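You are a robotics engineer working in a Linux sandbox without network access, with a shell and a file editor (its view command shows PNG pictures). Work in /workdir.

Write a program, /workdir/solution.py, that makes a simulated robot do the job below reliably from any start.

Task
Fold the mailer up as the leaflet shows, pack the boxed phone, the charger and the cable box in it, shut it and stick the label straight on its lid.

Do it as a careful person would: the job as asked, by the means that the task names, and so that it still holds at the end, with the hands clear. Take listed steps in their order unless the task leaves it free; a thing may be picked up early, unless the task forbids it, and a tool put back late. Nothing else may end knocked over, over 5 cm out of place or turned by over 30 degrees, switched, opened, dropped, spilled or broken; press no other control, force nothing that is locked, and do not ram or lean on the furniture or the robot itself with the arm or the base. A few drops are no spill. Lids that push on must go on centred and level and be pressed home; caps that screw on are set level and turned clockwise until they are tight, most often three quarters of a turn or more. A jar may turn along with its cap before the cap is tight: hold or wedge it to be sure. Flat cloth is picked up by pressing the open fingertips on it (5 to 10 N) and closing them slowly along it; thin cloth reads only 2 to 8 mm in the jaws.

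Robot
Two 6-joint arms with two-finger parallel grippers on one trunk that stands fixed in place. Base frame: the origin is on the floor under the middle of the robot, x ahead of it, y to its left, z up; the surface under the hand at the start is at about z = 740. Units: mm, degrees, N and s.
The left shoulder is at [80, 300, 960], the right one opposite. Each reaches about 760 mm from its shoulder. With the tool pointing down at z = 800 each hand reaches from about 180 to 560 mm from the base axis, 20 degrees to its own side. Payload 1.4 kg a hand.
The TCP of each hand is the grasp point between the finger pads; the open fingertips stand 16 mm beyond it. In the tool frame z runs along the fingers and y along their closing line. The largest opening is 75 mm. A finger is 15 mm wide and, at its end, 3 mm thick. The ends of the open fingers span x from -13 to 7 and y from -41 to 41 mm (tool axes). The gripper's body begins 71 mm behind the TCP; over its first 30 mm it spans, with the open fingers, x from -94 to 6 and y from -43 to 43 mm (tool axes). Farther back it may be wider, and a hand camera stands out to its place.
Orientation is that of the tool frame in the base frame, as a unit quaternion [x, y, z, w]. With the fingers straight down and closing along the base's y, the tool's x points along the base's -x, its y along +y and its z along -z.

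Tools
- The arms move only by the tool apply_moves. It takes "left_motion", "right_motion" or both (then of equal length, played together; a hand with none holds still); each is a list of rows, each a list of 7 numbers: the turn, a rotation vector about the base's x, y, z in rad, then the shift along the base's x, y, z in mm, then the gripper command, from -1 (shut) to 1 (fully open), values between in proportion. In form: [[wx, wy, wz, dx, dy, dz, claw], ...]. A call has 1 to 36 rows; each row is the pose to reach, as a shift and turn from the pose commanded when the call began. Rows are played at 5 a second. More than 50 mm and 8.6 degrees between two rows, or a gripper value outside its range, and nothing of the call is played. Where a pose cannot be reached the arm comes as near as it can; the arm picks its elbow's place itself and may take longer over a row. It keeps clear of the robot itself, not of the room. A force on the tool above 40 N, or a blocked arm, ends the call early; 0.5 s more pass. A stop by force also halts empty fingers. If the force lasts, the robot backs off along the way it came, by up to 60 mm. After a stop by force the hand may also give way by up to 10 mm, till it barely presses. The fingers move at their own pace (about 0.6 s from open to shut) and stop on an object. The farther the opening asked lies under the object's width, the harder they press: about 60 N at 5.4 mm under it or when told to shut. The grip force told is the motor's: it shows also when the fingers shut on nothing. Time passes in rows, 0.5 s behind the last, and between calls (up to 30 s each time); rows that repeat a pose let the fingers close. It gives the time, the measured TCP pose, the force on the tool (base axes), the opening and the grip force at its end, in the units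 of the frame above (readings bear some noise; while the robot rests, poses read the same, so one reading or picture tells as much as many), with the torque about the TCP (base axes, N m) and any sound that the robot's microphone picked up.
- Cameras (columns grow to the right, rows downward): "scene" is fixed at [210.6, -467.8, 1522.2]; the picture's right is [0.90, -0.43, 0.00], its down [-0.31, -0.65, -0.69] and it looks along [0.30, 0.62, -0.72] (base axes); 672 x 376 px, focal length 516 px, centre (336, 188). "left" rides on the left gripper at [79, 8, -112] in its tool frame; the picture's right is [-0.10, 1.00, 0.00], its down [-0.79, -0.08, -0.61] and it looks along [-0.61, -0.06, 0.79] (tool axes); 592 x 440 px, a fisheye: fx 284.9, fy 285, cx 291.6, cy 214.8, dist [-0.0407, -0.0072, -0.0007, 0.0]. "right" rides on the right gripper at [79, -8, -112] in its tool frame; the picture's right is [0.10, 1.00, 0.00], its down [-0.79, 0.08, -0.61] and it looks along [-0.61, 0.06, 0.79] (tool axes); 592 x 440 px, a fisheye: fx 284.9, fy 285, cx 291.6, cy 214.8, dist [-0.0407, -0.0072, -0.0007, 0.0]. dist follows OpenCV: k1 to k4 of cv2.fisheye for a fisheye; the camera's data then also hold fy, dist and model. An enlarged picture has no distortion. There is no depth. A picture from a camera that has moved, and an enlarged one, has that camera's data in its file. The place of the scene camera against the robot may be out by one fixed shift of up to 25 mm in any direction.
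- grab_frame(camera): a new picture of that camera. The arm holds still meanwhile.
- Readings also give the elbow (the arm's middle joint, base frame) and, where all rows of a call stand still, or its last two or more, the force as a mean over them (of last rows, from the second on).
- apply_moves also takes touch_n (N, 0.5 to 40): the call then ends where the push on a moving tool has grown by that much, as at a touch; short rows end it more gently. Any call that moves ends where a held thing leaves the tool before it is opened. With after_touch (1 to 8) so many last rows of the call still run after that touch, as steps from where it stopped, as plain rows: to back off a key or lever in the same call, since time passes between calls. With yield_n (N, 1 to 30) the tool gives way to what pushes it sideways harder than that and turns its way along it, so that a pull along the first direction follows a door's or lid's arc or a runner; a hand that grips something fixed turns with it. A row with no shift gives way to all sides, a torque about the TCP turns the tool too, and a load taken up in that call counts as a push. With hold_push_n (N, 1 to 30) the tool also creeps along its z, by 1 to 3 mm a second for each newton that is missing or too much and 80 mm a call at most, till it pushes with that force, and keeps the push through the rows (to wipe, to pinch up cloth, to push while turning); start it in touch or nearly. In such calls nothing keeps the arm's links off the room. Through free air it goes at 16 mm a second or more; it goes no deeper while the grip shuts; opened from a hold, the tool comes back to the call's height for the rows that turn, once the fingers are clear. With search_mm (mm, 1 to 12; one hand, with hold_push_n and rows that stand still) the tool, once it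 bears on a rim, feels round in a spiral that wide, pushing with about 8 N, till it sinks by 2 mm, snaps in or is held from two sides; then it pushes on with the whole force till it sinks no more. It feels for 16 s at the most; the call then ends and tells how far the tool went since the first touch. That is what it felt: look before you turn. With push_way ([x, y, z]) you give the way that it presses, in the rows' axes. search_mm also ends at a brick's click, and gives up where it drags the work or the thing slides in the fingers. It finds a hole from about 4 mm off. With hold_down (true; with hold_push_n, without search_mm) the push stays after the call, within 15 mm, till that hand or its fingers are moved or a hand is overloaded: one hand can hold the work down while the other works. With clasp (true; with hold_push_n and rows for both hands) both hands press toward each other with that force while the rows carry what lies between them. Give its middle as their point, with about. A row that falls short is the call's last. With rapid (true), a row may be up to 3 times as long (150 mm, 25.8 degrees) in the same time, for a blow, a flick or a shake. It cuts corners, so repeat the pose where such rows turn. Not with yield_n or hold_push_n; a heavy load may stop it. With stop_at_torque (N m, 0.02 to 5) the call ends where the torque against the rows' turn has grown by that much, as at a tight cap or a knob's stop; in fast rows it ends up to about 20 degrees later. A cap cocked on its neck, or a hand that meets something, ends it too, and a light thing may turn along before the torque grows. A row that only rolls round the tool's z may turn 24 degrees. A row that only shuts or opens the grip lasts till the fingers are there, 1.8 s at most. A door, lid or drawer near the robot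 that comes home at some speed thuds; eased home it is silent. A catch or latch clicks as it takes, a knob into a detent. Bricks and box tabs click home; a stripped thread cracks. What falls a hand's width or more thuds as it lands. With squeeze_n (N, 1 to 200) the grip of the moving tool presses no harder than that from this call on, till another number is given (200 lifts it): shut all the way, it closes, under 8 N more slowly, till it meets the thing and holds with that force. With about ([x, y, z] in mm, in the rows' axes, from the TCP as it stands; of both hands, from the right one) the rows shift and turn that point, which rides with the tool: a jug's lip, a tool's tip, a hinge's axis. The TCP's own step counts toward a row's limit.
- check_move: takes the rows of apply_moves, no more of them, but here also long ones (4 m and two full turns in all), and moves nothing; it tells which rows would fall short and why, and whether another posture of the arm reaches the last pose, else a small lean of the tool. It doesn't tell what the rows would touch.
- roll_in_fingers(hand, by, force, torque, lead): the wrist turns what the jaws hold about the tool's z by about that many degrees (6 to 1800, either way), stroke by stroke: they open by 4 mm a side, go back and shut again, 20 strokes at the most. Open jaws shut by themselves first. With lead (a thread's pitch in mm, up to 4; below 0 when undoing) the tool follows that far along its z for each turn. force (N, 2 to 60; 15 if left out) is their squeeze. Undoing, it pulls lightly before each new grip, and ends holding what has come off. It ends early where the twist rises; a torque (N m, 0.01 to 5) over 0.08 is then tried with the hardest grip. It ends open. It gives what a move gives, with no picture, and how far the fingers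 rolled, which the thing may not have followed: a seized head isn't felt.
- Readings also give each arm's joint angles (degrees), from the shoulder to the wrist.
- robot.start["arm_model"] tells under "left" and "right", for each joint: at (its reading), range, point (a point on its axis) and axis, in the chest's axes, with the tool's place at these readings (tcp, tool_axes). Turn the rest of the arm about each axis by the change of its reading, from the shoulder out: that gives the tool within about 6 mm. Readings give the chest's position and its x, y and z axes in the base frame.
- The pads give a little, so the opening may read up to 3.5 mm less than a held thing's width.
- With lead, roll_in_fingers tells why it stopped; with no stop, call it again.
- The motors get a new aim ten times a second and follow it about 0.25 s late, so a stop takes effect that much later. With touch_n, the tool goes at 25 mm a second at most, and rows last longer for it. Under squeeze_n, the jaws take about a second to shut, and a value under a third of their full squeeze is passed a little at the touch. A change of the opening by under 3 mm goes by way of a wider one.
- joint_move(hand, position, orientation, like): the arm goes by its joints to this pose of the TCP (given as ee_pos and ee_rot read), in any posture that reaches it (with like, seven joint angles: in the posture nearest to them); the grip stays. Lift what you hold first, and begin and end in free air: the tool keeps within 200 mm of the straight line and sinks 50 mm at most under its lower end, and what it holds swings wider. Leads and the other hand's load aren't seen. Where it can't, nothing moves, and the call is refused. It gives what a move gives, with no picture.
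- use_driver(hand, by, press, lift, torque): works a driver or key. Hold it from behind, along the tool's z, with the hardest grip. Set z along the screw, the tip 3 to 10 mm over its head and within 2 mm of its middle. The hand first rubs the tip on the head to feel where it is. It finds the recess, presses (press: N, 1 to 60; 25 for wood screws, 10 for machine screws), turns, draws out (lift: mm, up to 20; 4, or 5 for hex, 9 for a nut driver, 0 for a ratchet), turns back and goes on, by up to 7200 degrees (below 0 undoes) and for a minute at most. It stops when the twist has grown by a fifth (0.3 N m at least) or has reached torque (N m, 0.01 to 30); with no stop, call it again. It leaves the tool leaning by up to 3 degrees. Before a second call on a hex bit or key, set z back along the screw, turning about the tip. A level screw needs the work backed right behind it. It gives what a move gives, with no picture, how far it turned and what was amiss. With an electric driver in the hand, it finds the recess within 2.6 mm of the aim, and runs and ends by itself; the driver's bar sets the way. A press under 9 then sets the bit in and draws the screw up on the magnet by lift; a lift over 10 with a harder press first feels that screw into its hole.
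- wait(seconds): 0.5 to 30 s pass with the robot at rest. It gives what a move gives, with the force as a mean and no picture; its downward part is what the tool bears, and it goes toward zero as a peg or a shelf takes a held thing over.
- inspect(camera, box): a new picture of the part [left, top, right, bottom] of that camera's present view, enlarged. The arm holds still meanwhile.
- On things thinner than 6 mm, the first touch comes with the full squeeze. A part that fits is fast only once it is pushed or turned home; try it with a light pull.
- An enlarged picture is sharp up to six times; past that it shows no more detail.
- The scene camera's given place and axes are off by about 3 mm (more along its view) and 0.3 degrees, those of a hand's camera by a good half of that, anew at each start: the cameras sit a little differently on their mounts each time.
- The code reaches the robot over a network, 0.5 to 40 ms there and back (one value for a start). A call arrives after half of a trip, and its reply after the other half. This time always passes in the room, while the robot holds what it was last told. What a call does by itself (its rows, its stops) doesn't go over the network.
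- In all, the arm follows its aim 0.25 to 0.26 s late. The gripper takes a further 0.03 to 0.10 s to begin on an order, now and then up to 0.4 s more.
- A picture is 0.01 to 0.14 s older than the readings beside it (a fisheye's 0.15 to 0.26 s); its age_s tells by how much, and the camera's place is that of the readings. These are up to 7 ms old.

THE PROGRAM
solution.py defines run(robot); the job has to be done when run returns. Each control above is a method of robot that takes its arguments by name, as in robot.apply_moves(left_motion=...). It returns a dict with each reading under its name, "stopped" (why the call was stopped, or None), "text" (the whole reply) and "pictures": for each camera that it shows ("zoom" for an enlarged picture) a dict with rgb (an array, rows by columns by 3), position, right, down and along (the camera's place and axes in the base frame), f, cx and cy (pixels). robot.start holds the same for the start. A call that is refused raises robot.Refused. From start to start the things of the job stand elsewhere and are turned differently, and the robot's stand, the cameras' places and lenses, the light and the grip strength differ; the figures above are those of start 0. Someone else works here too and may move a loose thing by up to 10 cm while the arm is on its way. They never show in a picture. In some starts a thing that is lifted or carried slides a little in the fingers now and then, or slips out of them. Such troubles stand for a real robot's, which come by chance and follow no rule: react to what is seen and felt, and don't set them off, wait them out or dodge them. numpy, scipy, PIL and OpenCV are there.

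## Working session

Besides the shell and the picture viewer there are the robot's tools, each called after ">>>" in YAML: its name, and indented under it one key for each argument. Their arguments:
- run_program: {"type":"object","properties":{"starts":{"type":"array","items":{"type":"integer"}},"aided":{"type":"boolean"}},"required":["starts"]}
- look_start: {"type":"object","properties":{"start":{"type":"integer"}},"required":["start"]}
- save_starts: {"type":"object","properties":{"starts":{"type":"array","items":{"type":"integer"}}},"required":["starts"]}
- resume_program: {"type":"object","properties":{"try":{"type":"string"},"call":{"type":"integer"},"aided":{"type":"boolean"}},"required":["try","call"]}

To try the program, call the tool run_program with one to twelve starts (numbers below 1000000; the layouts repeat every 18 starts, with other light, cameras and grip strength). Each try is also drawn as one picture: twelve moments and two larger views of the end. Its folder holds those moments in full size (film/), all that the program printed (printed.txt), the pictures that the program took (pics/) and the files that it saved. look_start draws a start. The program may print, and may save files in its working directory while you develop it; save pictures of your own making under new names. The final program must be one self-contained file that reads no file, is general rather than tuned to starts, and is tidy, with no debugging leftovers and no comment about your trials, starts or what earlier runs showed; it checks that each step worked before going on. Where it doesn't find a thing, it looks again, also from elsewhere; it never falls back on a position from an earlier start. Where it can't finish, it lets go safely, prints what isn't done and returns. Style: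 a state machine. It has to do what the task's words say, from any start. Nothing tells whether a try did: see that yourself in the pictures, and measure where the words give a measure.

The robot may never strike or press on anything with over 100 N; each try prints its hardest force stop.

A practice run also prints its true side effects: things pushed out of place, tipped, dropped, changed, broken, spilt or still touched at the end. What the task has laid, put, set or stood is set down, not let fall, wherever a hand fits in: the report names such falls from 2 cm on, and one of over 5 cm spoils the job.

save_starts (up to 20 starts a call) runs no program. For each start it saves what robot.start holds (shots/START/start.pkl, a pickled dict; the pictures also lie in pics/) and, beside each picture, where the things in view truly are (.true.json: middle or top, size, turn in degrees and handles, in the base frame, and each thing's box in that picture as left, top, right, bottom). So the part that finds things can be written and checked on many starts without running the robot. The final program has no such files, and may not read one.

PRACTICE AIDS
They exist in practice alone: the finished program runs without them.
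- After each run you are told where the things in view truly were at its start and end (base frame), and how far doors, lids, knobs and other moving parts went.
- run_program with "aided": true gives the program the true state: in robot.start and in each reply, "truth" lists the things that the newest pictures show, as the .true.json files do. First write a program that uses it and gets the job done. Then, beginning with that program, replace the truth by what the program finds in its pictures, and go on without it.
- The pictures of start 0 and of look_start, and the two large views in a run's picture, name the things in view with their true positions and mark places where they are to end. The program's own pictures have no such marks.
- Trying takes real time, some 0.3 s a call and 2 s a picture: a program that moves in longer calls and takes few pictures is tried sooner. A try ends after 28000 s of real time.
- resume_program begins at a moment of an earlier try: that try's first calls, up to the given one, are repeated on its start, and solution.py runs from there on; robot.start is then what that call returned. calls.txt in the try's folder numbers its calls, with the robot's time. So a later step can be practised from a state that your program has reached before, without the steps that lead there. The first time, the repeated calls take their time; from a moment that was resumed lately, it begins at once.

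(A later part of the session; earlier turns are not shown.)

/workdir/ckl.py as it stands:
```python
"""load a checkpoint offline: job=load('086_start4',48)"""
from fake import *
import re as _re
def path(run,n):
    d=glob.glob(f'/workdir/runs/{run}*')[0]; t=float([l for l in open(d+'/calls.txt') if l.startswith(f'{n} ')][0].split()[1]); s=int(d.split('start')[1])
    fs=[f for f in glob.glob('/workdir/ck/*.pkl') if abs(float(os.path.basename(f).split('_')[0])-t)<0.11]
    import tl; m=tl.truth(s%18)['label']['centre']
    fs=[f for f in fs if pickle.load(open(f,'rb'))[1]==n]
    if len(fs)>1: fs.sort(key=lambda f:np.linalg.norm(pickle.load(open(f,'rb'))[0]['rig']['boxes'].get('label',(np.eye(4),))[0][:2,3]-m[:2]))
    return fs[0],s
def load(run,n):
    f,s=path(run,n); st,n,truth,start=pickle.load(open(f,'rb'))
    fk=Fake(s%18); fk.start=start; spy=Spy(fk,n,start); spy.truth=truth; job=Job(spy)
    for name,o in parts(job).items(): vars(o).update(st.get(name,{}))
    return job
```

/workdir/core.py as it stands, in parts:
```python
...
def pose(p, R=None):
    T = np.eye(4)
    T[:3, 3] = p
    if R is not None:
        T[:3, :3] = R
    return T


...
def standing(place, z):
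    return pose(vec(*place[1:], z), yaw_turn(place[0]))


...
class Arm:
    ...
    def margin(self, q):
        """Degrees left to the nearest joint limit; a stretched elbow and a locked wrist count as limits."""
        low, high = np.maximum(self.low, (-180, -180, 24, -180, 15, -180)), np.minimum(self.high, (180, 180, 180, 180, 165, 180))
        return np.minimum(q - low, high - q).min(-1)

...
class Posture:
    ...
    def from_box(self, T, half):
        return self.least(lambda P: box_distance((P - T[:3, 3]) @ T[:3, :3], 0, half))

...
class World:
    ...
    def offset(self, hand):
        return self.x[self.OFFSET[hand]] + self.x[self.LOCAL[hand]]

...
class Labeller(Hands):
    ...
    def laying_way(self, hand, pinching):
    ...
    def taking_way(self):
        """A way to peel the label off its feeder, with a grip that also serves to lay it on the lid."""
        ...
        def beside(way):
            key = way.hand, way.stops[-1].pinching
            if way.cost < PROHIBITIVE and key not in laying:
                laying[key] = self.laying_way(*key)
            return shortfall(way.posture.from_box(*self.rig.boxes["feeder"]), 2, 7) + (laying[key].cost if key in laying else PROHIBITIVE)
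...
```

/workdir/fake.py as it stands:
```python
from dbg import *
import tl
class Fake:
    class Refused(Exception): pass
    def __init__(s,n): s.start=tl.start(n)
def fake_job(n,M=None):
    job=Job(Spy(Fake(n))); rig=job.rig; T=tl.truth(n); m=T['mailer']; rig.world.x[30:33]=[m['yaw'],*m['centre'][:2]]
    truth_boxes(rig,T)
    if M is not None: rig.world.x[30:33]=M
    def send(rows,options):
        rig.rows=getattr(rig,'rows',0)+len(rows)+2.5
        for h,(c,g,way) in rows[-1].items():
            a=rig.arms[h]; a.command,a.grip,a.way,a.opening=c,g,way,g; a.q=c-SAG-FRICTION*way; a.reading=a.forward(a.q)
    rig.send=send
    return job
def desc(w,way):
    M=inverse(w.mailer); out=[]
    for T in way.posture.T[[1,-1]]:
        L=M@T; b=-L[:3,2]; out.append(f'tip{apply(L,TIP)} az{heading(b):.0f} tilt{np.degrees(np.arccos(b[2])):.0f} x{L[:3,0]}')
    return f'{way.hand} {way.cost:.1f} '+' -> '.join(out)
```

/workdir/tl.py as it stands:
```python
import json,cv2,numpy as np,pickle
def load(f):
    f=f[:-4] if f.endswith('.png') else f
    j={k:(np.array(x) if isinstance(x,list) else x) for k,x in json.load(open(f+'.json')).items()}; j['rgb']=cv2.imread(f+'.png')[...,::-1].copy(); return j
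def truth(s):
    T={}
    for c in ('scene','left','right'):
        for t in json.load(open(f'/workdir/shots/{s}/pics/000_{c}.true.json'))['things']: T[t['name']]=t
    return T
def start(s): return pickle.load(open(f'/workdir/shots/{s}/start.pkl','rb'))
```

```bash
cd /workdir && sed -n 1,175p src/g_*.py && cat src/z_*.py
```

```text
# ---------------------------------------------------------------- handgrips

END_HAND = {"L": "left", "R": "right"}              # the hand that works at each end of the mailer


def leaning(first, a, second, b):
    """Direction from fingertips to wrist, a and b degrees off the upright toward two level directions."""
    return unit(UP + first * np.tan(np.radians(a)) + second * np.tan(np.radians(b)))


def on_toe(p, R, y=0.0):
    """Tool pose that puts the lower corner of a finger's end at p; y is that finger's place on the closing line."""
    return tip_at(p + UP * 1.7 * abs(R[2, 1]) * (y == 0), R, vec(1 - 5.5 * np.clip(R[2, 0] / 0.15, -1, 1), y, 16))


def sunk(stop, press):
    """The stop a little under the surface that it lies on, so that the joints' friction is taken up downward."""
    return Stop(pose(stop.T[:3, 3] - 3 * UP, stop.T[:3, :3]), stop.grip, press, torque=stop.torque)


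def crease_rest(fold):
    """The angle that a crease springs back to once it has been held at a fold for some seconds."""
    return max(0.63 * (fold - 11), 0)


def crease_fold(rest):
    return rest / 0.63 + 11


def crease_moment(name, rest, angle):
    """What it takes, in N mm, to bend a crease from its rest: it is soft up to its former fold, and yields from there.
    Folded far over, a wall bears on the side panels with its ears."""
    poly, panel = PANELS[name]["poly"], PANELS[name]
    at_crease = poly[np.abs((poly - panel["hinge"][:2]) @ panel["out"][:2]) < 0.5]
    strength = 1.15 if name.startswith(("top", "inner")) else 1.9
    moment = strength * np.ptp(at_crease @ panel["axis"][:2]) * np.clip((angle - rest) / max(crease_fold(rest) - rest, 17), 0, 1)
    return moment + (name in ("front", "back")) * np.clip(30 * (angle - 132), 0, 500)


class Way:
    """A rated way for one hand. build() gives its stops for the mailer's newest known place."""

    def __init__(self, hand, build, stops, posture, cost):
        self.hand, self.build, self.stops, self.posture, self.cost = hand, build, stops, posture, cost
        self.told = self.held = None
        self.lets_go = False                                # whether the other hand stops holding at its last stop

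    def part(self, first, last):
        """The same way with only some of its stops to be kept clear."""
        pick = slice(first, last)
        way = Way(self.hand, self.build, self.stops[pick], Posture(self.posture.arm, self.posture.q[pick], self.posture.opening[pick, 0]), self.cost)
        way.lets_go = last is not None and self.stops[last - 1].press.any()
        return way


class Hands:
    """Plans ways for the hands, and lets one of them hold the mailer down while the other works."""

    HOLD_FORCE = 18.0

    def __init__(self, rig):
        self.rig, self.world = rig, rig.world
        self.holding = self.holding_press = None

    def tip(self, hand):
        return apply(self.world.tool(hand), TIP)

    def best_way(self, build, bounds, hands=HANDS, beside=None, count=60):
        """The best way, of either hand and either roll, that build(flip, *x) -> (cost, stops) gives within bounds.
        beside(way) tells what it costs to take it together with a way of the other hand."""
        found, clouds = [], {}
        for hand, flip in itertools.product(hands, (1, -1)):
            def cost(x, hand=hand, flip=flip):
                own, stops = build(flip, *x)
                rated, posture = self.rig.rate(hand, stops, clouds)
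                way = Way(hand, lambda: build(flip, *x)[1], stops, posture, own + rated)
                return way.cost + (beside(way) if beside else 0), way
            known = self.rig.known[build.__qualname__, len(bounds), hand, flip]
            found.append(search(cost, bounds, self.rig.rng, count, min([item[0] for item in found], default=np.inf), known[-8:]))
            if found[-1][0] < PROHIBITIVE:
                known.append(found[-1][2])
        return min(found, key=lambda item: item[0])[1]

    def crowding(self, work, hold):
        """Cost of a way of work taken while the other hand stays at the end of its way."""
        if max(work.cost, hold.cost) >= PROHIBITIVE:
            return 2 * PROHIBITIVE
        work.told = work.told or self.rig.commanded(work.hand, work.stops)
        hold.held = hold.held or (Posture(self.rig.arms[hold.hand], hold.posture.q[-1], 0), self.rig.commanded(hold.hand, hold.stops[-1:]))
        cost = shortfall(work.posture.from_arm(hold.held[0]), 4, 20) + shortfall(work.told.from_arm(hold.held[1]), 12, 35)
        if work.lets_go:
            leaving = self.rig.commanded(hold.hand, [shifted(hold.stops[-1], 0), hold.stops[0]])
            cost += shortfall(leaving.from_arm(self.rig.commanded(work.hand, work.stops[-1:])), 15, 40)
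        if hold.stops[-1].touch[0] != "base":
            return cost
        M = inverse(self.world.mailer)
        at, force = apply(M, [apply(stop.T, TIP) for stop in work.stops]), np.array([M[:3, :3] @ stop.press for stop in work.stops])
        foot, down = apply(M, apply(hold.stops[-1].T, TIP)), self.HOLD_FORCE - force[:, 2]
        moment = cross(at - foot, force)
        pressure = foot[:2] + moment[:, [1, 0]] * (1, -1) / down[:, None]
        return cost + shortfall((125, 57) - np.abs(pressure), -8, 15) + shortfall(32 - np.abs(moment[:, 2]) / down, -8, 20)

    def hold_way(self, work):
        """The best way to press shut fingers on the base while the other hand takes a way of work."""
        shapes = list({tuple(stop.shape.items()): stop.shape for stop in work.stops}.values())
        under = ("base",) + tuple(name for name in ("outerL", "outerR") if self.world.angles[name] < 6 and name not in shapes[-1])
        span = [(108 if name in under else 80) * s for name, s in (("outerL", -1), ("outerR", 1))]

        def build(flip, u, v, a, b, roll):
            M = self.world.mailer
            T = on_toe(apply(M, (u, v, HALF_CARD)), axes(-leaning(M[:3, 0], a, M[:3, 1], b), flip * polar(roll)))
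            down = [Stop(T, press=-self.HOLD_FORCE * UP, shape=shape, touch=under) for shape in shapes]
            return (a * a + b * b) / 2500 + 3 * (82 < abs(u) < 97), [shifted(shifted(down[0], 8 * UP), 70)] + down
        return self.best_way(build, [span, (-45, 45), (-48, 48), (-40, 40), (-90, 90)], [OTHER[work.hand]],
                             lambda way: self.crowding(work, way), 120)

    def two_handed(self, build, bounds, hands=HANDS, held=(0, None), holder=None):
        """The best pair of a way of work and a way to hold the mailer during the held ones of its stops, with their cost.
        holder(work) finds the latter; it presses on the base unless another is given."""
        pairs = []
        for work in sorted((self.best_way(build, bounds, [hand]) for hand in hands), key=lambda way: way.cost):
            for _ in range(3):
                if work.cost >= min([PROHIBITIVE] + [pair[0] - 2 for pair in pairs]):
                    break
                hold = (holder or self.hold_way)(work.part(*held))
                pairs.append((work.cost + hold.cost + self.crowding(work.part(*held), hold), work, hold))
                if pairs[-1][0] > work.cost + 5:
                    work = self.best_way(build, bounds, [work.hand], lambda way: self.crowding(way.part(*held), hold))
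                    pairs.append((work.cost + hold.cost + self.crowding(work.part(*held), hold), work, hold))
                if pairs[-1][0] < 12:
                    return min(pairs, key=lambda pair: pair[0])
        return min(pairs, key=lambda pair: pair[0], default=(PROHIBITIVE, None, None))

    def land(self, hand, stop, settle=False):
        """Set the fingertips down gently at a stop, then take up its press."""
        self.rig.go(hand, [shifted(stop, 5.5 * UP)], 45)
        if settle:
            self.rig.settle(hand, 1.2, 3)
        self.rig.go(hand, [shifted(stop, -3 * UP), sunk(stop, stop.press)], 10)

    def hold(self, way):
        above, down = way.build()[:2]
        self.rig.go(way.hand, [shifted(down, 16 * UP)], 100)
        self.land(way.hand, down)
        self.grasped(way.hand)

    def grasped(self, hand):
        """From now on this hand holds the mailer, with the press that it has."""
        self.holding, self.holding_press = hand, self.rig.here(hand).press
        self.rig.busy.add(hand)

    def pinch(self, way):
        """Take hold of the mailer by a wall."""
        above, round_it, shut = way.build()[:3]
        self.rig.go(way.hand, [round_it], 80)
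        self.rig.follow({way.hand: [shifted(shut, 0)]}, 5)
        if not 1 < self.rig.arms[way.hand].opening < 6:
            raise Trouble("the fingers have missed the mailer")
        self.rig.go(way.hand, [shut], 20)
        self.grasped(way.hand)
        for name, angle in shut.shape.items():
            self.world.expect(name, angle, 2)

    def release(self):
        if self.holding:
            down = self.rig.here(self.holding)
            off = shifted(down, 0, 30) if self.rig.arms[self.holding].opening > 1 else shifted(down, 8 * UP)
            self.rig.go(self.holding, [shifted(down, 0), off], 90, 0)
            self.rig.withdraw(self.holding, 70)
        self.rig.busy.discard(self.holding)
        self.holding = None

    def braced(self, hand, stops, speed):
        """Take the working hand through its stops; the holding hand pushes back against its sideways press."""

# ---------------------------------------------------------------- the job

def on_bench(middle, spread):
    """How ill places suit work that wants the mailer square, lid away from the robot, about so far ahead."""
    return lambda yaw, x, y: (wrap(yaw + 90) / 7) ** 2 + ((x - middle) / spread) ** 2 + (y / 130) ** 2


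def beside_end(end):
    """Points that the hands need free to fold an end of the mailer."""
    return [(SIGN[end] * u, v, 0) for u, v in ((245, -5), (160, 95), (160, -95))]


def flap_at_hand(yaw, x, y):
    """How ill places suit the raising of the back wall by the flap."""
    flap_x, flap_y = x - 255 * np.sin(np.radians(yaw)), y + 255 * np.cos(np.radians(yaw))
    far = np.hypot(flap_x - 80, np.abs(flap_y) - 300)
    return (np.maximum(far - 480, 0) / 25) ** 2 + (np.maximum(310 - flap_x, 0) / 15) ** 2 + (np.maximum(x - 480, 0) / 30) ** 2


class Job:
    """The state machine. The state follows from how the mailer is seen to be; each state works, and then the mailer is
    looked at again. A state that fails lets go, and comes round again if it is still needed."""

    TRIES = 7

    def __init__(self, robot):
        self.rig = Rig(robot)
        self.world = self.rig.world
        self.eyes = Eyes(self.rig)
        self.mover = Mover(self.rig, self.eyes)
        self.folder = Closer(self.rig)
        self.packer = Packer(self.rig)
        self.labeller = Labeller(self.rig)
        self.done = set()
        self.tries = collections.Counter()
        self.unsure = None                                  # ranges of the hinges that have been worked on since the last look

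    def state(self):
        angles = self.world.angles
        if "survey" not in self.done:
            return ("survey",)
        if self.unsure is not None:
            return ("look",)
        open_ends = [end for end in SIGN if end not in self.done]
        if max(angles["outer" + end] for end in SIGN) < 25 and max(angles[name] for name in EARS) < 45:
            if angles["back"] < 45:
                return ("raise_back",) if angles["flap"] + 3 * angles["back"] > 14 else ("lift_flap",)
            if angles["front"] < 9:
                return ("lift_front",)
            if angles["back"] < (84 if self.tries["crimp_back",] < 2 else 77):
                return ("crimp_back",)
            if angles["front"] < 76:
                return ("raise_front",)
        if open_ends:
            end = min(open_ends, key=self.cramped)
            return "seat_side" if angles["outer" + end] > 78 else "make_side", end
        for name in GOODS:
            if name not in self.done:
                return "pack", name
        if angles["back"] + angles["lid"] < 172:
            for end in SIGN:
                if angles["wing" + end] < 82:
                    return "fold_wing", end
            return ("bend_flap",) if angles["flap"] < 52 else ("shut",)
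        if "label laid" not in self.done:
            return ("lay_label",) if self.labeller.carrier else ("take_label",)
        return None if "label" in self.done else ("smooth_label",)

    def run(self):
        while (state := self.state()) and self.tries[state] < self.TRIES:
            self.tries[state] += 1
            self.step(*state)
        self.labeller.carrier = None
        self.let_go()
        for hand in HANDS:
            with contextlib.suppress(Trouble, self.rig.robot.Refused):
                self.rig.park(hand)
        print(f"Not done: the job ends at the step {' '.join(state)}." if state else "The job is done.")

    def step(self, name, *arguments):
        try:
            getattr(self, name)(*arguments)
        except (Trouble, self.rig.robot.Refused) as trouble:
            print(f"{' '.join((name, *arguments))}: {trouble}")
            self.let_go()
            self.unsure = self.unsure or self.loose_hinges()

    def loose_hinges(self):
        """Ranges round the angles of the lid, its flap and the front wall, which anything may have bent while they stand free."""
        angles = self.world.angles
        free = {"front": angles["front"] > 45 and not self.done & set(SIGN)} | dict.fromkeys(("lid", "flap"), 45 < angles["back"] + angles["lid"] < 165)
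        return {name: (angles[name] - 30, angles[name] + 30) for name in free if free[name]}

    def let_go(self):
        """Take the hands off whatever they touch, and back along their fingers. One that carries the label keeps it."""
        rig = self.rig
        for hand in sorted(set(HANDS) - {self.labeller.carrier}, key=lambda hand: (hand == self.folder.holding, hand)):
            arm, now = rig.arms[hand], Stop(self.world.tool(hand))
            near = rig.posture(hand).from_cloud(card_cloud(self.world.frames()))[0] < 20
            with contextlib.suppress(Trouble, rig.robot.Refused):
                if arm.load:
                    self.packer.set_down(hand)
                elif hand in rig.busy or arm.squeeze > 3 and arm.opening > 1 or now.T[2, 3] < self.world.table + 50 or near:
                    grip = min(arm.opening + 22, 75) * (arm.opening > 1)
                    rig.play({hand: [(arm.q + SAG, grip, np.zeros(6))]}, 3, squeeze_n=200)
                    rig.goal[hand] = None
                    rig.withdraw(hand, 60)
        rig.busy.clear()
        self.folder.holding = None

    def arranged(self, plan, unfit, room):
        """Slide the mailer to where plan() gives a low cost, unless it is there; returns what else plan gives."""
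        world, loose = self.world, [name for name in GOODS if name not in self.done]
        for slides in range(8):
            here, found = world.place, []
            for route in itertools.islice(self.mover.routes(unfit, loose, room, 5 + 3 * slides), 7):
                world.x[30:33] = route[-1]
                cost, *ways = plan()
                world.x[30:33] = here
                found.append((cost + 3 * len(found), route, ways))
                if min(item[0] for item in found) < 22 + 6 * len(found):
                    break
            cost, route, ways = min(found, key=lambda item: item[0], default=(np.inf, None, None))
            if cost >= PROHIBITIVE:
                raise Trouble("there is no place with room for this")
            if len(route) == 1:
                return ways
            self.mover.slide(route)
        raise Trouble("the mailer does not get to its place")

    def approach(self, way):
        """Take a hand to the start of its way, and look at the mailer from there."""
        before = self.world.mailer
        self.rig.travel(way.hand, way.build()[:len(way.stops)])
        self.eyes.track([self.rig.view(way.hand)])
        if np.any(np.array(gap(before, self.world.mailer)) > (25, 8)):
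            raise Trouble("the mailer has been moved")

    # ------------------------------------------------------------ the states

    def survey(self):
        eyes = self.eyes
        views = eyes.look_round(50.0 * (self.tries["survey",] > 1))
        eyes.find_blank(views)
        missing = [name for name in GOODS if not eyes.find_good(views, name) and name not in self.rig.boxes]
        if not eyes.find_label(views) and "label" not in self.rig.boxes:
            missing.append("label")
        eyes.find_room(views)
        if missing:
            raise Trouble("not found: " + ", ".join(missing))
        self.done.add("survey")

    def look(self):
        again = self.tries["look",] - 1
        self.eyes.review(vec(3, 10) * (1 + again), HANDS[again % 2:][:1] if again else HANDS, **self.unsure)
        self.unsure, self.tries["look",] = None, 0

    def lift(self, name, plan, last):
        """Prise a panel up a little, so that a finger gets under its edge."""
        for tilt in (15, last)[int(self.world.angles[name] > 3):]:
            way = plan(tilt)
            if way.cost >= PROHIBITIVE:
                raise Trouble(f"the {name} is out of reach")
            self.approach(way)
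            self.unsure = {name: (0, 39)}
            self.folder.prise(way, name, 2 if tilt < 20 else 5)
            self.world.expect(name, crease_rest(1.05 * tilt) + 2, 4)
            self.world.loosen(2, 7)

    def back_plan(self):
        plan = self.folder.push_plan("back", "flap", ((-52, 280), (52, 280)), 118, 24, {"lid": 12, "flap": 6}, preload=4.5)
        return self.folder.two_handed(*plan)

    def lift_flap(self):
        def prising(tilt):
            return self.folder.prise_way("flap", [(-50, 50)], 51.7, 5, tilt)

        def plan():
            cost, flap = prising(48).cost, self.world.angles["flap"]
            if cost < PROHIBITIVE:
                self.world.x[World.HINGE["flap"]] = 24
                cost += self.back_plan()[0]
                self.world.x[World.HINGE["flap"]] = flap
            return (cost,)
        self.arranged(plan, flap_at_hand, [(0, 290, 0)])
        self.lift("flap", prising, 48)

    def push_held(self, name, work, hold, seconds, **ranges):
        self.approach(hold)
        self.folder.hold(hold)
        self.approach(work)
        self.unsure = ranges
        self.folder.push(work, name, seconds)
        self.folder.release()

    def raise_back(self):
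        work, hold = self.arranged(self.back_plan, flap_at_hand, [(0, 290, 0)])
        self.push_held("back", work, hold, 5, back=(0, 90), lid=(-6, 30), flap=(0, 48))

    def lift_front(self):
        def prising(tilt):
            return self.folder.prise_way("front", [(-80, -22), (22, 80)], 58.8, 5, tilt)
        self.arranged(lambda: (prising(38).cost,), on_bench(385, 16), [(0, -120, 0)])
        self.lift("front", prising, 38)

    def crimp_back(self):
        folder, fold = self.folder, 154 if self.world.angles["back"] < 75 else 158
        work, hold = self.arranged(lambda: folder.two_handed(*folder.crimp_plan(fold), held=(0, 5)), on_bench(380, 22), [(0, 150, 0)])
        self.approach(hold)
        folder.hold(hold)
        self.approach(work)
        self.unsure = dict(back=(60, 102), lid=(-36, 21), flap=(-42, 39))
        folder.crimp(work, 10)

    def raise_front(self):
        def plan():
            pairs = []
            for hand, s in SIDE.items():
                pairs.append(self.folder.two_handed(*self.folder.push_plan("front", "front", ((50 * s, -116.3), (35 * s, -116.3)), 147, 15), [hand]))
                if pairs[-1][0] < 12:
                    break
            return min(pairs, key=lambda pair: pair[0])
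        work, hold = self.arranged(plan, on_bench(390, 20), [(0, -140, 0)])
        self.push_held("front", work, hold, 8, front=(0, 99))
        for end in SIGN:
            self.world.expect("front ear" + end, -7, 4)

    def cramped(self, end):
        """What an end of the mailer lacks of room; an end that has been begun comes first."""
        lack = self.mover.hindrance(self.world.place[None], GOODS, beside_end(end))[1][0]
        return lack - self.world.angles["back ear" + end]

    def make_side(self, end):
        """While one hand holds the front wall, the other folds the ears of an end in and rolls the side over them."""
        folder, hand, world = self.folder, END_HAND[end], self.world

        def plan():
            roll = folder.best_way(*folder.roll_plan(end), [hand])
            hold = folder.best_way(*folder.pinch_plan(end), [OTHER[hand]], lambda way: folder.crowding(roll, way), 30)
            cost = roll.cost + hold.cost + folder.crowding(roll, hold)
            for name in ("back ear" + end, "front ear" + end):
                if cost < PROHIBITIVE and world.angles[name] < 77:
                    cost += folder.ear_way(name, hold).cost / 2
            return cost, roll, hold
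        roll, hold = self.arranged(plan, on_bench(380, 35), beside_end(end))
        self.approach(hold)
        self.unsure = {"front": (45, 96)}
        folder.pinch(hold)
        for name, least, seconds in 2 * [("back ear" + end, 77, 6), ("front ear" + end, 77, 6)] + [("back", 85, 3)]:
            if world.angles[name] < least and world.angles["outer" + end] < 25:
                way = folder.ear_way(name, hold, end)
                if way.cost >= PROHIBITIVE:
                    raise Trouble(f"the {name} is out of reach")
                self.approach(way)
                self.unsure = {name: (0 if name != "back" else 72, 105)}
                folder.push(way, name, seconds)
                self.eyes.review((1, 3), [hand], **self.unsure)
        self.approach(roll)
        self.unsure = {"outer" + end: (0, 93), "top" + end: (0, 96), "inner" + end: (0, 111)}
        if folder.roll(roll, end):
            self.locked(end)
        folder.release()

    def seat_side(self, end):
        """Press home a side that stays up without having clicked. One that stays up through a second press is home."""
        way = self.folder.seat_way(end)
        if way.cost >= PROHIBITIVE:
            raise Trouble("the side is out of reach")
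        self.approach(way)
        self.unsure = {"outer" + end: (42, 93), "top" + end: (30, 96), "inner" + end: (57, 111)}
        if self.folder.seat(way) or self.tries["seat_side", end] > 1:
            self.locked(end)

    def locked(self, end):
        self.done.add(end)
        self.world.lock(end)
        self.unsure = {}

    def locate(self, name, views=()):
        """Find one of the goods, or the label, near where it was; if these views do not show it, look from elsewhere."""
        eyes, was = self.eyes, self.rig.boxes[name][0][:3, 3]
        if name in GOODS and not views:
            views = [eyes.lookout(was, steep=self.world.footing(was, {}) > self.world.table)]
        for radius, target, hands in ((130, None, None), (130, was, HANDS), (400, self.world.mailer[:3, 3], HANDS), (400, was, HANDS[:1]), (620, was, HANDS[1:])):
            if hands:
                views = [eyes.lookout(target, hands, steep=target is not was), self.rig.view("scene")]
            if eyes.find_label(views, near=was[:2], radius=radius) if name == "label" else eyes.find_good(views, name, was[:2], radius):
                return
        raise Trouble(f"the {name} is not to be seen")

    def reach_for(self, name, plan):
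        """Take a hand to the start of the way that plan() gives for a thing, till the thing is seen where it was planned for."""
        rig = self.rig
        for _ in range(4):
            planned, way = rig.boxes[name][0], plan()
            if way.cost >= PROHIBITIVE:
                raise Trouble(f"the {name} is out of reach")
            views = []
            for first in [self.eyes.aside(way.hand, way.stops[0], planned[:3, 3])] * (name in GOODS) + way.stops[:1]:
                rig.travel(way.hand, [first, *way.stops])
                views.append(rig.view(way.hand))
            if name in GOODS:
                self.eyes.gauge_height(views, name)
            else:
                self.eyes.gauge_label(views[0])
            self.locate(name, views[-1:])
            rig.boxes[name] = nearest_turn(rig.boxes[name][0], planned), rig.boxes[name][1]
            if max(gap(planned, rig.boxes[name][0])) < 20:
                return way
        raise Trouble(f"the {name} does not stay in its place")

    def pack(self, name):
        """Look where a good lies. Unless that is well in the mailer, draw it within reach or put it in, and come round again."""
        rig, packer = self.rig, self.packer
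        self.locate(name)
        if packer.lies_well(name, [other for other in GOODS if other in self.done]):
            self.done.add(name)
        elif not packer.inside(name) and packer.packing_way(name, False).cost > 30:
            packer.fetch(self.reach_for(name, lambda: packer.fetching_way(name)), name)
        else:
            if not packer.inside(name):
                self.arranged(lambda: (packer.packing_way(name).cost,), on_bench(375, 45), [(0, 0, 0)])
            way = self.reach_for(name, lambda: packer.packing_way(name))
            packer.take(way, name)
            arm, T = rig.arms[way.hand], self.world.tool(way.hand)
            arm.load = inverse(T) @ self.eyes.held_good(rig.view(way.hand), name, T @ arm.load[0]), *arm.load[1:]
            rig.travel(way.hand, [shifted(stop, 0, 0) for stop in way.build()[3:5]])
            self.eyes.track([rig.view(way.hand), rig.close_up(self.world.mailer[:3, 3], 190)])
            packer.put(way)

    def fold_wing(self, end):
        folder, hand, angles = self.folder, END_HAND[end], self.world.angles
        bend = 106 if angles["flap"] < 52 and max(angles["wing" + other] for other in SIGN if other != end) > 82 else None

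        def plan():
            work = folder.best_way(*folder.wing_plan(end), [hand], None, 100)
            hold = folder.best_way(*folder.clamp_plan(bend), [OTHER[hand]], lambda way: folder.crowding(work, way.part(0, 3)), 40)
            return work.cost + hold.cost + folder.crowding(work, hold.part(0, 3)), work, hold
        work, hold = self.arranged(plan, on_bench(365, 25), [(0, 110, 0)])
        self.approach(hold.part(0, 3))
        self.unsure = {"lid": (-33, 45), "flap": (0, 75), "wing" + end: (0, 105)}
        folder.pinch(hold)
        self.approach(work)
        folder.push(work, "wing" + end, 6)
        if bend:
            folder.bend(hold, 2)
        folder.release()

    def bend_flap(self):
        def plan():
            way = self.folder.best_way(*self.folder.clamp_plan(106), HANDS, None, 40)
            return way.cost, way
        way, = self.arranged(plan, on_bench(365, 25), [(0, 110, 0)])
        self.approach(way)
        self.unsure = dict(lid=(-33, 66), flap=(0, 75))
        self.folder.pinch(way)
        self.folder.bend(way, 2)

    def shut(self):
        folder = self.folder
        work, hold = self.arranged(lambda: folder.two_handed(*folder.tuck_plan(), HANDS, (4, None), folder.backstop_way), on_bench(370, 25), [(0, 90, 0)])
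        self.approach(work)
        self.unsure = dict(lid=(-24, 93), flap=(24, 99))
        folder.draw_lid(work)
        folder.back_up(hold)
        folder.tuck(work)
        folder.release()

    def take_label(self):
        self.locate("label")
        self.arranged(lambda: (self.labeller.taking_way().cost,), on_bench(385, 60), [(0, 0, 0)])
        self.labeller.take(self.reach_for("label", self.labeller.taking_way))

    def lay_label(self):
        """Carry the label over the lid, see with the other hand's camera how it hangs, and lay it down."""
        rig, labeller = self.rig, self.labeller
        lay, other = labeller.laying_way(labeller.carrier, labeller.pinching), OTHER[labeller.carrier]
        rig.travel(lay.hand, lay.stops)
        rig.busy.add(lay.hand)
        for _ in range(4):
            view = self.eyes.lookout(labeller.carried()[:3, 3], [other], steep=True)
            self.eyes.track([view])
            if (seen := self.eyes.held_label(view, labeller.carried())) is not None:
                break
        else:
            labeller.carrier = None
            raise Trouble("the label is not in the fingers")
        P = nearest_turn(labeller.place(1), seen)
        press = labeller.pressing_way(P, [(0, 25)], [other], lambda way: labeller.crowding(way, lay.part(0, 4)))
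        rig.travel(other, press.stops[:1])
        try:
            labeller.lay(lay, press, seen)
        finally:
            self.done |= set() if labeller.carrier else {"label laid"}

    def smooth_label(self):
        planned = self.labeller.place(1)
        view = self.eyes.lookout(planned[:3, 3], steep=True)
        self.eyes.track([view])
        seen = self.eyes.spot([view], "label", planned[2, 3], planned[:2, 3], 80)
        if seen is None:
            raise Trouble("the label is not on the lid")
        self.labeller.smooth(nearest_turn(seen, planned))
        self.done.add("label")
```

```bash
cd /workdir && cat > t_b.py <<'EOF'
from ckl import *
import tl
job=load('091_start5',597); lb=job.labeller; rig=job.rig; rig.clutter=[]; w=job.world
bw=lb.best_way
def spy(b,bounds,hands,beside=None,*a,**k):
    way=bw(b,bounds,hands,beside,*a,**k)
    if beside:
        P=way.posture; arm=rig.arms[way.hand]; q=P.q-w.offset(way.hand)
        print('  ',len(bounds),way.hand,round(way.cost),round(beside(way)),way.stops[-1].pinching,'margin',arm.margin(q).round(),'feeder',P.from_box(*rig.boxes['feeder']).round(),'lay',round(lb.laying_way(way.hand,way.stops[-1].pinching).cost), 'q',q[np.argmin(arm.margin(q))].round())
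        print('     ',{n:int(P.from_box(*b).min()) for n,b in rig.boxes.items() if P.from_box(*b).min()<25})
    return way
lb.best_way=spy
for s in (3,9,12,14,4,16):
    t=tl.truth(s)['label']; L=standing(vec(t['yaw'],*t['centre'][:2]),815)
    rig.boxes['label']=L,HALF_SIZE['label']+UP; rig.boxes['feeder']=L@pose((0,41,-HALF_SIZE['feeder'][2])),HALF_SIZE['feeder']; rig.known.clear()
    job.world.x[30:33]=(-90,385,60); print(s,t['centre'][:2],t['yaw']); way=lb.taking_way(); print(' =>',way.hand,round(way.cost),way.stops[-1].pinching)
EOF
export OMP_NUM_THREADS=1; python t_b.py
```

```text
3 [305.0, -404.0] -71.0
   2 right 2 238 (1, -30, False) margin [20. 31. 31. 29. 24. 18.] feeder [45.  9.  9. 17. 52. 82.] lay 230 q [-51.  27. 106.  70.  46.  -1.]
      {'crossbar': 20, 'label': 0, 'feeder': 8}
   1 right 228 100 (-1, 15, True) margin [40. 36. 36. 29. 12. 10.] feeder [44.  8.  8. 14. 48. 78.] lay 434 q [-10.  27.  96.  78. 103. -28.]
      {'crossbar': -1, 'label': 3, 'feeder': 8}
 => right 240 (1, -30, False)
9 [255.0, -258.0] -81.0
   2 right 250 100 (1, -45, False) margin [30. 24. 24. 23. 21. 21.] feeder [36.  8.  6. 14. 46. 76.] lay 120 q [-38.  15. 142.  45.  36.  12.]
      {'crossbar': -19, 'label': 1, 'feeder': 5}
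   1 right 231 100 (-1, 15, True) margin [25. 19. 19. 30. 14. 11.] feeder [44.  8.  8. 14. 48. 78.] lay 0 q [ 12.  19. 109.  77.  89.   2.]
      {'crossbar': -3, 'label': 3, 'feeder': 8}
 => right 331 (-1, 15, True)
12 [227.0, -164.0] -118.0
   2 left 216 100 (-1, 45, False) margin [10.  8.  8.  8.  9.  9.] feeder [36.  8.  6. 14. 46. 76.] lay 128 q [ 59.  36. 138. -48.  69. 110.]
      {'crossbar': 0, 'label': 1, 'feeder': 5}
   1 right 240 100 (-1, 15, True) margin [36. 30. 30. 39. 24. 20.] feeder [44.  8.  8. 14. 48. 78.] lay 0 q [ 20.  11. 118.  68.  72.  44.]
      {'crossbar': -8, 'label': 3, 'feeder': 8}
 => left 316 (-1, 45, False)
14 [224.0, -308.0] -119.0
   2 right 216 100 (-1, 45, False) margin [17. 28. 28. 25. 19. 13.] feeder [36.  8.  6. 14. 46. 76.] lay 419 q [ 43.  23. 125.  75. 131.  16.]
      {'crossbar': 0, 'label': 1, 'feeder': 5}
   1 right 222 100 (-1, 0, True) margin [31. 24. 24. 24.  9.  6.] feeder [40.  8.  8. 13. 36. 76.] lay 411 q [-13.  25. 112.  82.  81.  11.]
      {'crossbar': 3, 'label': 5, 'feeder': 8}
 => right 316 (-1, 45, False)
4 [356.0, -353.0] -58.0
   2 right 1 231 (1, -30, False) margin [13. 20. 20. 21. 23. 17.] feeder [47. 13.  9. 17. 52. 82.] lay 235 q [-49.  49.  96.  75.  39. -29.]
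      {'label': 0, 'feeder': 8}
   1 right 13 0 (-1, 30, True) margin [36. 33. 33. 38. 21. 19.] feeder [48.  9.  9. 15. 49. 79.] lay 0 q [ -2.  22.  97.  69.  96. -35.]
      {'label': 2, 'feeder': 8}
 => right 13 (-1, 30, True)
16 [566.0, -164.0] -86.0
   2 right 0 3 (-1, -15, False) margin [16. 20. 20. 37. 38. 37.] feeder [55. 16. 10. 18. 53. 83.] lay 3 q [ 22.  34. 149. -72.  91. -83.]
      {'label': 0, 'feeder': 9}
   1 right 445 100 (-1, 45, True) margin [ 56.  62.  62.  23. -11. -11.] feeder [51. 10. 10. 17. 48. 72.] lay 0 q [16. 73. 13. 93. 90. 11.]
      {'label': 0, 'feeder': 9}
 => right 3 (-1, -15, False)
```

```bash
cd /workdir && cat src/e_*.py
```

```text
# ---------------------------------------------------------------- moving and looking

class Trouble(Exception):
    """A step did not go as planned."""


class OutOfReach(Trouble):
    """An arm does not get to a pose."""


class Stop:
    """A pose on a hand's way, with the opening of its fingers and the force and torque (N mm) at their tip.
    shape gives the hinge angles that will have changed by then, touch the panels and things that it may touch."""

    def __init__(self, T, grip=0.0, press=(0, 0, 0), shape=None, touch=(), torque=(0, 0, 0)):
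        self.T, self.grip, self.shape, self.touch = T, grip, shape or {}, touch
        self.press, self.torque = vec(*press), vec(*torque)

    @property
    def load(self):
        """What the press and the torque do, in N m, over a radian of turn and a degree's worth of shift."""
        return np.concatenate([self.torque, np.degrees(self.press)]) / 1000


def shifted(stop, by, grip=None):
    """The stop without its press, moved by a vector, or by so many millimetres back along the fingers."""
    shift = by if np.ndim(by) else -by * stop.T[:3, 2]
    return Stop(pose(stop.T[:3, 3] + shift, stop.T[:3, :3]), stop.grip if grip is None else grip, shape=stop.shape, touch=stop.touch)


def tip_at(p, R, tip=TIP):
    """Tool pose with orientation R that puts the tool point tip at p."""
    return pose(p - R @ tip, R)


class Rig:
    """Moves the hands to true poses, making up for the joints' offsets and friction, and takes the pictures."""

    MOST_LEAD = 112.0                                       # of a command over the fingertip; with more, the arm counts as blocked

    def __init__(self, robot):
        self.robot = robot
        self.arms = {hand: Arm(robot.start, hand) for hand in HANDS}
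        self.world = World(self.arms)
        self.goal = {hand: None for hand in HANDS}
        self.heard = ""
        self.busy = set()                                   # hands that hold or press something
        self.boxes = {"crossbar": CROSSBAR}                 # what stands about: its pose and half size
        self.clutter = []                                   # things of unknown shape: their top, a map of the distance from them
        self.known = collections.defaultdict(list)          # what searches for ways have found before
        self.rng = np.random.default_rng(0)

    def here(self, hand):
        return self.goal[hand] or Stop(self.world.tool(hand), self.arms[hand].grip)

    def posture(self, hand, stops=None):
        stops = stops or [Stop(self.world.tool(hand), self.arms[hand].opening)]
        return Posture(self.arms[hand], self.arms[hand].solve(np.array([s.T for s in stops])), [s.grip for s in stops])

    def commanded(self, hand, stops):
        """The postures that the robot is told to take for these stops. It keeps these clear of itself, not the true ones."""
        return Posture(self.arms[hand], np.array([self.aim(hand, stop)[1] for stop in stops]), [stop.grip for stop in stops])

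    def aim(self, hand, stop):
        """True joint angles at a stop, and their command: less the offsets, plus what the weight and the press take."""
        arm = self.arms[hand]
        q = arm.solve(stop.T)
        lead = 0
        if stop.load.any():
            J = arm.jacobian(q, apply(stop.T, TIP))
            lead = np.degrees(stop.load @ J / STIFFNESS)
            lead *= self.MOST_LEAD / max(np.linalg.norm(J[3:] @ lead), self.MOST_LEAD)
        return q, q - self.world.offset(hand) + SAG + lead

    def rate(self, hand, stops, clouds):
        """Cost of a way for a hand, by its margins to the joints' limits and to all but the other arm; its posture.
        clouds keeps the mailer's shapes from one call to the next."""
        posture = self.posture(hand, stops)
        cost = shortfall(self.arms[hand].margin(posture.q - self.world.offset(hand)), 3, 15)
        cost += PROHIBITIVE * (np.abs(np.diff(posture.q, axis=0)) > 100).any()
        if cost >= PROHIBITIVE:
            return cost + 3 * PROHIBITIVE, posture
        cost += shortfall(posture.from_table(self.world.table), 4, 10)
        for name, box in self.boxes.items():
            clear = [name not in stop.touch for stop in stops]
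            if any(clear):
                cost += shortfall(posture.from_box(*box)[clear], 6, 25)
        cost += sum(shortfall(posture.from_clutter(*layer), 5, 25) for layer in self.clutter)
        if cost >= PROHIBITIVE:
            return cost + PROHIBITIVE, posture
        gaps = []
        for k, stop in enumerate(stops):
            key = tuple(sorted(stop.shape.items())), tuple(stop.touch)
            if key not in clouds:
                clouds[key] = card_cloud(self.world.frames(**stop.shape), stop.touch)
            gaps.append(posture.from_cloud(clouds[key], slice(k, k + 1)))
        cost += shortfall(gaps, -3, 10)
        hardest = max(stops, key=lambda stop: np.linalg.norm(stop.press))
        if cost < PROHIBITIVE and np.linalg.norm(hardest.press) > 5:
            told = self.commanded(hand, [hardest])
            cost += shortfall(min(told.points[..., 0].min() - CROSSBAR[1][0], told.from_box(*CROSSBAR)[0] + 10), 14, 40)
        return cost, posture

    def make_room(self, hand, stops):
        """Take the other hand aside if it is in the way of these stops, unless it is at work."""
        other = OTHER[hand]
        if other not in self.busy and self.posture(hand, stops).from_arm(self.posture(other)).min() < 40:
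            self.park(other)

    def withdraw(self, hand, length):
        """Take a hand back along its fingers, as far of this length as it gets."""
        for share in (1, 0.6, 0.3):
            with contextlib.suppress(OutOfReach):
                return self.go(hand, [shifted(self.here(hand), share * length)], 90)

    def park(self, hand):
        self.fly(hand, Stop(pose((320, 290 * SIDE[hand], 930), DOWN), self.arms[hand].grip))

    def travel(self, hand, stops):
        """Take a hand to the first of its stops, with room for all of them."""
        self.make_room(hand, stops)
        try:
            self.fly(hand, stops[0])
        except OutOfReach:
            if OTHER[hand] in self.busy:
                raise
            self.park(OTHER[hand])
            self.fly(hand, stops[0])

    def fly(self, hand, stop, speed=260.0):
        """Take a hand through free air to a stop, round whatever is in the way."""
        arm, other = self.arms[hand], self.posture(OTHER[hand])
        told = Posture(self.arms[OTHER[hand]], self.arms[OTHER[hand]].command, other.opening[0])
        cloud, offset = card_cloud(self.world.frames()), self.world.offset(hand)
        start, goal, opening = arm.solve(self.here(hand).T), arm.solve(stop.T), max(stop.grip, arm.grip)
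        if np.abs(goal - start).max() < 0.2 and stop.grip == arm.grip:
            return

        def room(q):
            posture = Posture(arm, q, opening)
            gaps = [posture.from_box(*box) for box in self.boxes.values()] + [posture.from_clutter(*layer) for layer in self.clutter]
            gaps += [posture.from_arm(other), Posture(arm, q - offset, opening).from_arm(told) - 20]
            return np.array([*gaps, posture.from_table(self.world.table, True), posture.from_cloud(cloud)]), posture
        at_ends, ends = room(np.array([start, goal]))

        def between(a, b, step):
            P = Posture(arm, np.array([a, (a + b) / 2, b]), opening).points
            length = np.linalg.norm(np.diff(P, axis=0), axis=-1).sum(0).max()
            return np.linspace(a, b, int(max(length / step, np.abs(b - a).max() / 7)) + 2)[1:]

        def free(a, b):
            q = between(a, b, 14)
            for part in (q[1::4], np.delete(q, np.s_[1::4], 0)):
                if len(part):
                    gaps, posture = room(part)
                    away = np.linalg.norm(posture.T[:, None, :3, 3] - ends.T[:, :3, 3], axis=-1)
                    if (gaps < np.minimum((at_ends[:, None] - 2 + 0.15 * away).min(-1), 22)).any():
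                        return False
            return True
        low, high = np.maximum(arm.low, (-90, -60, 30, -90, 20, -120)) + offset + 4, np.minimum(arm.high, 160) + offset - 4
        path = find_path(start, goal, free, low, high, self.rng)
        if path is None:
            raise Trouble(f"there is no free way for the {hand} hand")
        q = np.concatenate([between(a, b, speed / 5) for a, b in zip([start] + path, path)])
        poses = arm.forward(q)
        kept = min(np.sum(np.maximum.accumulate(np.linalg.norm(poses[:, :3, 3] - ends.T[0, :3, 3], axis=1)) < 70), len(q) - 1)
        self.follow({hand: [Stop(T, arm.grip if k < kept else stop.grip) for k, T in enumerate(poses)]}, 1 + 2 * (len(q) - kept < 3))
        if arm.checks < 4:
            arm.checks += 1
            arm.command = arm.command + (arm.q + SAG + FRICTION * arm.way - arm.command) / arm.checks

    def densify(self, hand, stops, speed):
        """The stops joined by straight lines of the fingertip, in steps of one row."""
        rows, last = [], self.here(hand)
        for stop in stops:
            A, B = last.T @ pose(TIP), stop.T @ pose(TIP)
            distance, angle = gap(A, B)
            needs = distance * 5 / speed, angle / 7, abs(stop.grip - last.grip) / 20, np.linalg.norm(stop.press - last.press) / 2.6
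            count = max(1, int(np.ceil(max(needs) - 0.05)))
            for f in np.arange(1, count + 1) / count:
                rows.append(Stop(blend(A, B, f) @ pose(-TIP), last.grip + (stop.grip - last.grip) * f,
                                 last.press + (stop.press - last.press) * f, torque=last.torque + (stop.torque - last.torque) * f))
            last = stop
        return rows

    def commands(self, hand, rows):
        """Joint commands for the rows: ahead of the wanted angles by the friction, and by what the press takes."""
        arm, offset = self.arms[hand], self.world.offset(hand)
        way, q, out = arm.way.copy(), self.world.true_joints(hand, arm.q, arm.way), []
        if self.goal[hand] is not None and self.goal[hand].load.any():
            q = arm.solve(self.goal[hand].T)
        turned_at = q.copy()
        for row in rows:
            q, command = self.aim(hand, row)
            if arm.margin(q - offset) < -2:
                raise OutOfReach(f"the {hand} arm cannot reach {row.T[:3, 3].round()}")
            moving = np.abs(q - turned_at) > 0.12
            way = np.where(moving, np.sign(q - turned_at), way)
            turned_at = np.where(moving, q, turned_at)
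            out.append((np.clip(command + (FRICTION + LASH) * way, arm.low + 0.3, arm.high - 0.3), row.grip, way))
        return out

    def move(self, speed=150.0, hold=1, **stops):
        """Take each hand named through its stops, at speed mm a second."""
        self.follow({hand: self.densify(hand, way, speed) for hand, way in stops.items()}, hold)

    def go(self, hand, stops, speed=100.0, hold=1, **options):
        self.follow({hand: self.densify(hand, stops, speed)}, hold, **options)

    def follow(self, rows, hold=1, **options):
        plans = {hand: self.commands(hand, rows[hand]) for hand in rows}
        for hand in rows:
            self.goal[hand] = rows[hand][-1]
        self.play(plans, hold, **options)

    def give(self, hand):
        """How far the joints give, in degrees, under a newton at the fingertip; how far the tip goes for a degree."""
        arm = self.arms[hand]
        J = arm.jacobian(arm.q, apply(arm.reading, TIP))[3:]
        return np.degrees(np.degrees(J.T) / 1000 / STIFFNESS[:, None]), J

    def felt(self, hand):
        """The force with which the fingertip presses, from how far the joints trail their command."""
        arm, doubt = self.arms[hand], vec(0.15, 0.35, 0.35, 0.25, 0.2, 0.2)
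        trail = arm.command - arm.q - SAG - FRICTION * arm.way
        return np.linalg.lstsq(self.give(hand)[0] / doubt[:, None], trail / doubt, rcond=None)[0]

    def force_for(self, hand, shift):
        """The force that moves the fingertip so far."""
        give, J = self.give(hand)
        return np.linalg.solve(J @ give + 0.3 * np.eye(3), shift)

    def settle(self, hand, tolerance=1.2, tries=4):
        """Creep, joint by joint, until the fingertip is where the last move aimed it. Returns how far off it stays."""
        arm, goal = self.arms[hand], self.goal[hand].T
        for attempt in range(tries + 1):
            now = self.world.tool(hand)
            error = np.concatenate([turn_of(goal[:3, :3] @ now[:3, :3].T), apply(goal, TIP) - apply(now, TIP)])
            if np.linalg.norm(error[3:]) < tolerance or attempt == tries:
                return np.linalg.norm(error[3:])
            weights = vec(0.5, 0.5, 0.5, 1, 1, 1)
            J = arm.jacobian(arm.q, apply(now, TIP)) * weights[:, None]
            best = None
            for flips in itertools.product((1, -1), repeat=6):
                way = np.where(arm.way == 0, 1, arm.way) * flips
                step, miss = nnls(np.vstack([J * way, 0.3 * np.eye(6)]), np.concatenate([error * weights, np.zeros(6)]))
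                cost = miss + 0.5 * FRICTION @ (np.array(flips) < 0)
                if best is None or cost < best[0]:
                    best = cost, step * way
            step = np.where(np.abs(best[1]) > 0.02, best[1], 0)
            way = np.where(step == 0, arm.way, np.sign(step))
            command = np.where(way == arm.way, arm.command, arm.q + SAG + FRICTION * way) + step
            self.play({hand: [(command, arm.grip, way)]}, 1)

    def play(self, plans, hold=1, **options):
        """Send joint commands (angles, opening, way of each joint) as rows of poses, split where a row is too long."""
        length = max(map(len, plans.values())) + hold
        plans = {hand: plan + plan[-1:] * (length - len(plan)) for hand, plan in plans.items()}
        last = {hand: self.arms[hand].command for hand in plans}
        rows = []
        for k in range(length):
            count = 1
            for hand, plan in plans.items():
                distance, angle = gap(self.arms[hand].forward(last[hand]), self.arms[hand].forward(plan[k][0]))
                count = max(count, int(max(distance / 47, angle / 8.1)) + 1)
            for f in np.arange(1, count + 1) / count:
                rows.append({hand: (last[hand] + (plan[k][0] - last[hand]) * f, *plan[k][1:]) for hand, plan in plans.items()})
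            last = {hand: plan[k][0] for hand, plan in plans.items()}
        for first in range(0, len(rows), 36):
            self.send(rows[first:first + 36], options)

    def send(self, rows, options):
        motions = {}
        for hand in rows[0]:
            arm = self.arms[hand]
            start = arm.forward(arm.command)
            motions[hand + "_motion"] = []
            for row in rows:
                T = arm.forward(row[hand][0])
                step = [*np.radians(turn_of(T[:3, :3] @ start[:3, :3].T)), *(T[:3, 3] - start[:3, 3])]
                motions[hand + "_motion"].append([float(x) for x in (*step, np.clip(row[hand][1] / 37.5 - 1, -1, 1))])
        reply = self.robot.apply_moves(**motions, **options)
        self.take(reply)
        missed, goals = [float(mm) for mm in re.findall(r"short by ([\d.]+) mm", reply["text"])], dict(self.goal)
        short = max(missed, default=0) > 15
        for hand, (command, grip, way) in rows[-1].items():
            arm = self.arms[hand]
            arm.command, arm.grip, arm.way, arm.checks = command, grip, way, 0 if missed else arm.checks
            if short:
                arm.command, self.goal[hand] = arm.q + SAG + FRICTION * way, None
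        if reply["stopped"]:                        # which makes both arms forget their commands
            self.take(self.robot.wait(seconds=0.5))
            kept = {hand: [(arm.command, arm.grip, arm.way)] for hand, arm in self.arms.items() if hand in self.busy}
            for hand, arm in self.arms.items():
                arm.command, arm.checks, self.goal[hand] = arm.q.copy(), 0, None
            if "left the tool" in reply["stopped"] and not any(self.arms[hand].load for hand in rows[0]):
                left = rows[min(int(re.search(r"row (\d+)", reply["stopped"])[1]), len(rows)) - 1:]
                self.goal = {hand: goals[hand] if hand in kept or hand in rows[0] else None for hand in HANDS}
                return self.play(kept | {hand: [row[hand] for row in left] for hand in rows[0]}, 0, **options)
            raise Trouble(f"the move was {reply['stopped']}")
        if short:
            raise OutOfReach("the move fell short")

    def take(self, reply):
        for hand, arm in self.arms.items():
            before = arm.q
            arm.read(reply)
            if np.abs(arm.q - before).max() > 0.25:
                self.world.drift(hand, np.linalg.norm(arm.q - before))
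        self.heard += " ".join(line for line in reply["text"].splitlines() if "sound" in line or "heard" in line)

    def view(self, camera, pic=None):
        """A picture of a camera, with the places of both grippers and arms as that camera's own data have them."""
        pic = pic or self.robot.grab_frame(camera=camera)["pictures"][camera]
        world = self.world
        if camera == "scene":
            D = inverse(twist(world.x[World.SCENE], pic["position"]))
        else:
            D = self.arms[camera].reading @ inverse(world.tool(camera))
        hands = [(D @ world.tool(hand), self.arms[hand].opening) for hand in HANDS]
        balls = [(apply(D, centre), radius) for hand in HANDS if hand != camera
                 for centre, radius in zip(self.posture(hand).balls[0], BALL_SIZE)]
        goods = [self.boxes[name] for name in GOODS if name in self.boxes]
        goods += [(world.tool(hand) @ arm.load[0], arm.load[1]) for hand, arm in self.arms.items() if arm.load]
        if camera == "scene":
            return View(camera, pic, hands, balls, goods=goods)
        arm = self.arms[camera]
        view = View(camera, pic, hands, balls, arm.q.copy(), arm.way.copy(), goods)
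        if arm.opening < 0.4 and camera not in self.busy and len(world.tip_marks[camera]) < 9:
            world.tip_marks[camera] += [mark for mark in [view.tip_mark(arm.reading)] if mark is not None]
        return view

    def close_up(self, centre, radius):
        """An enlarged picture of the scene camera round a point."""
        pic = self.robot.start["pictures"]["scene"]
        height, width = pic["rgb"].shape[:2]
        half = min(pic["f"] * radius / np.linalg.norm(centre - pic["position"]), height / 2) * vec(width / height, 1)
        middle = np.clip(project(centre, pic)[0], half, vec(width, height) - half)
        reply = self.robot.inspect(camera="scene", box=[int(x) for x in (*(middle - half), *(middle + half))])
        return self.view("scene", reply["pictures"]["zoom"])
```

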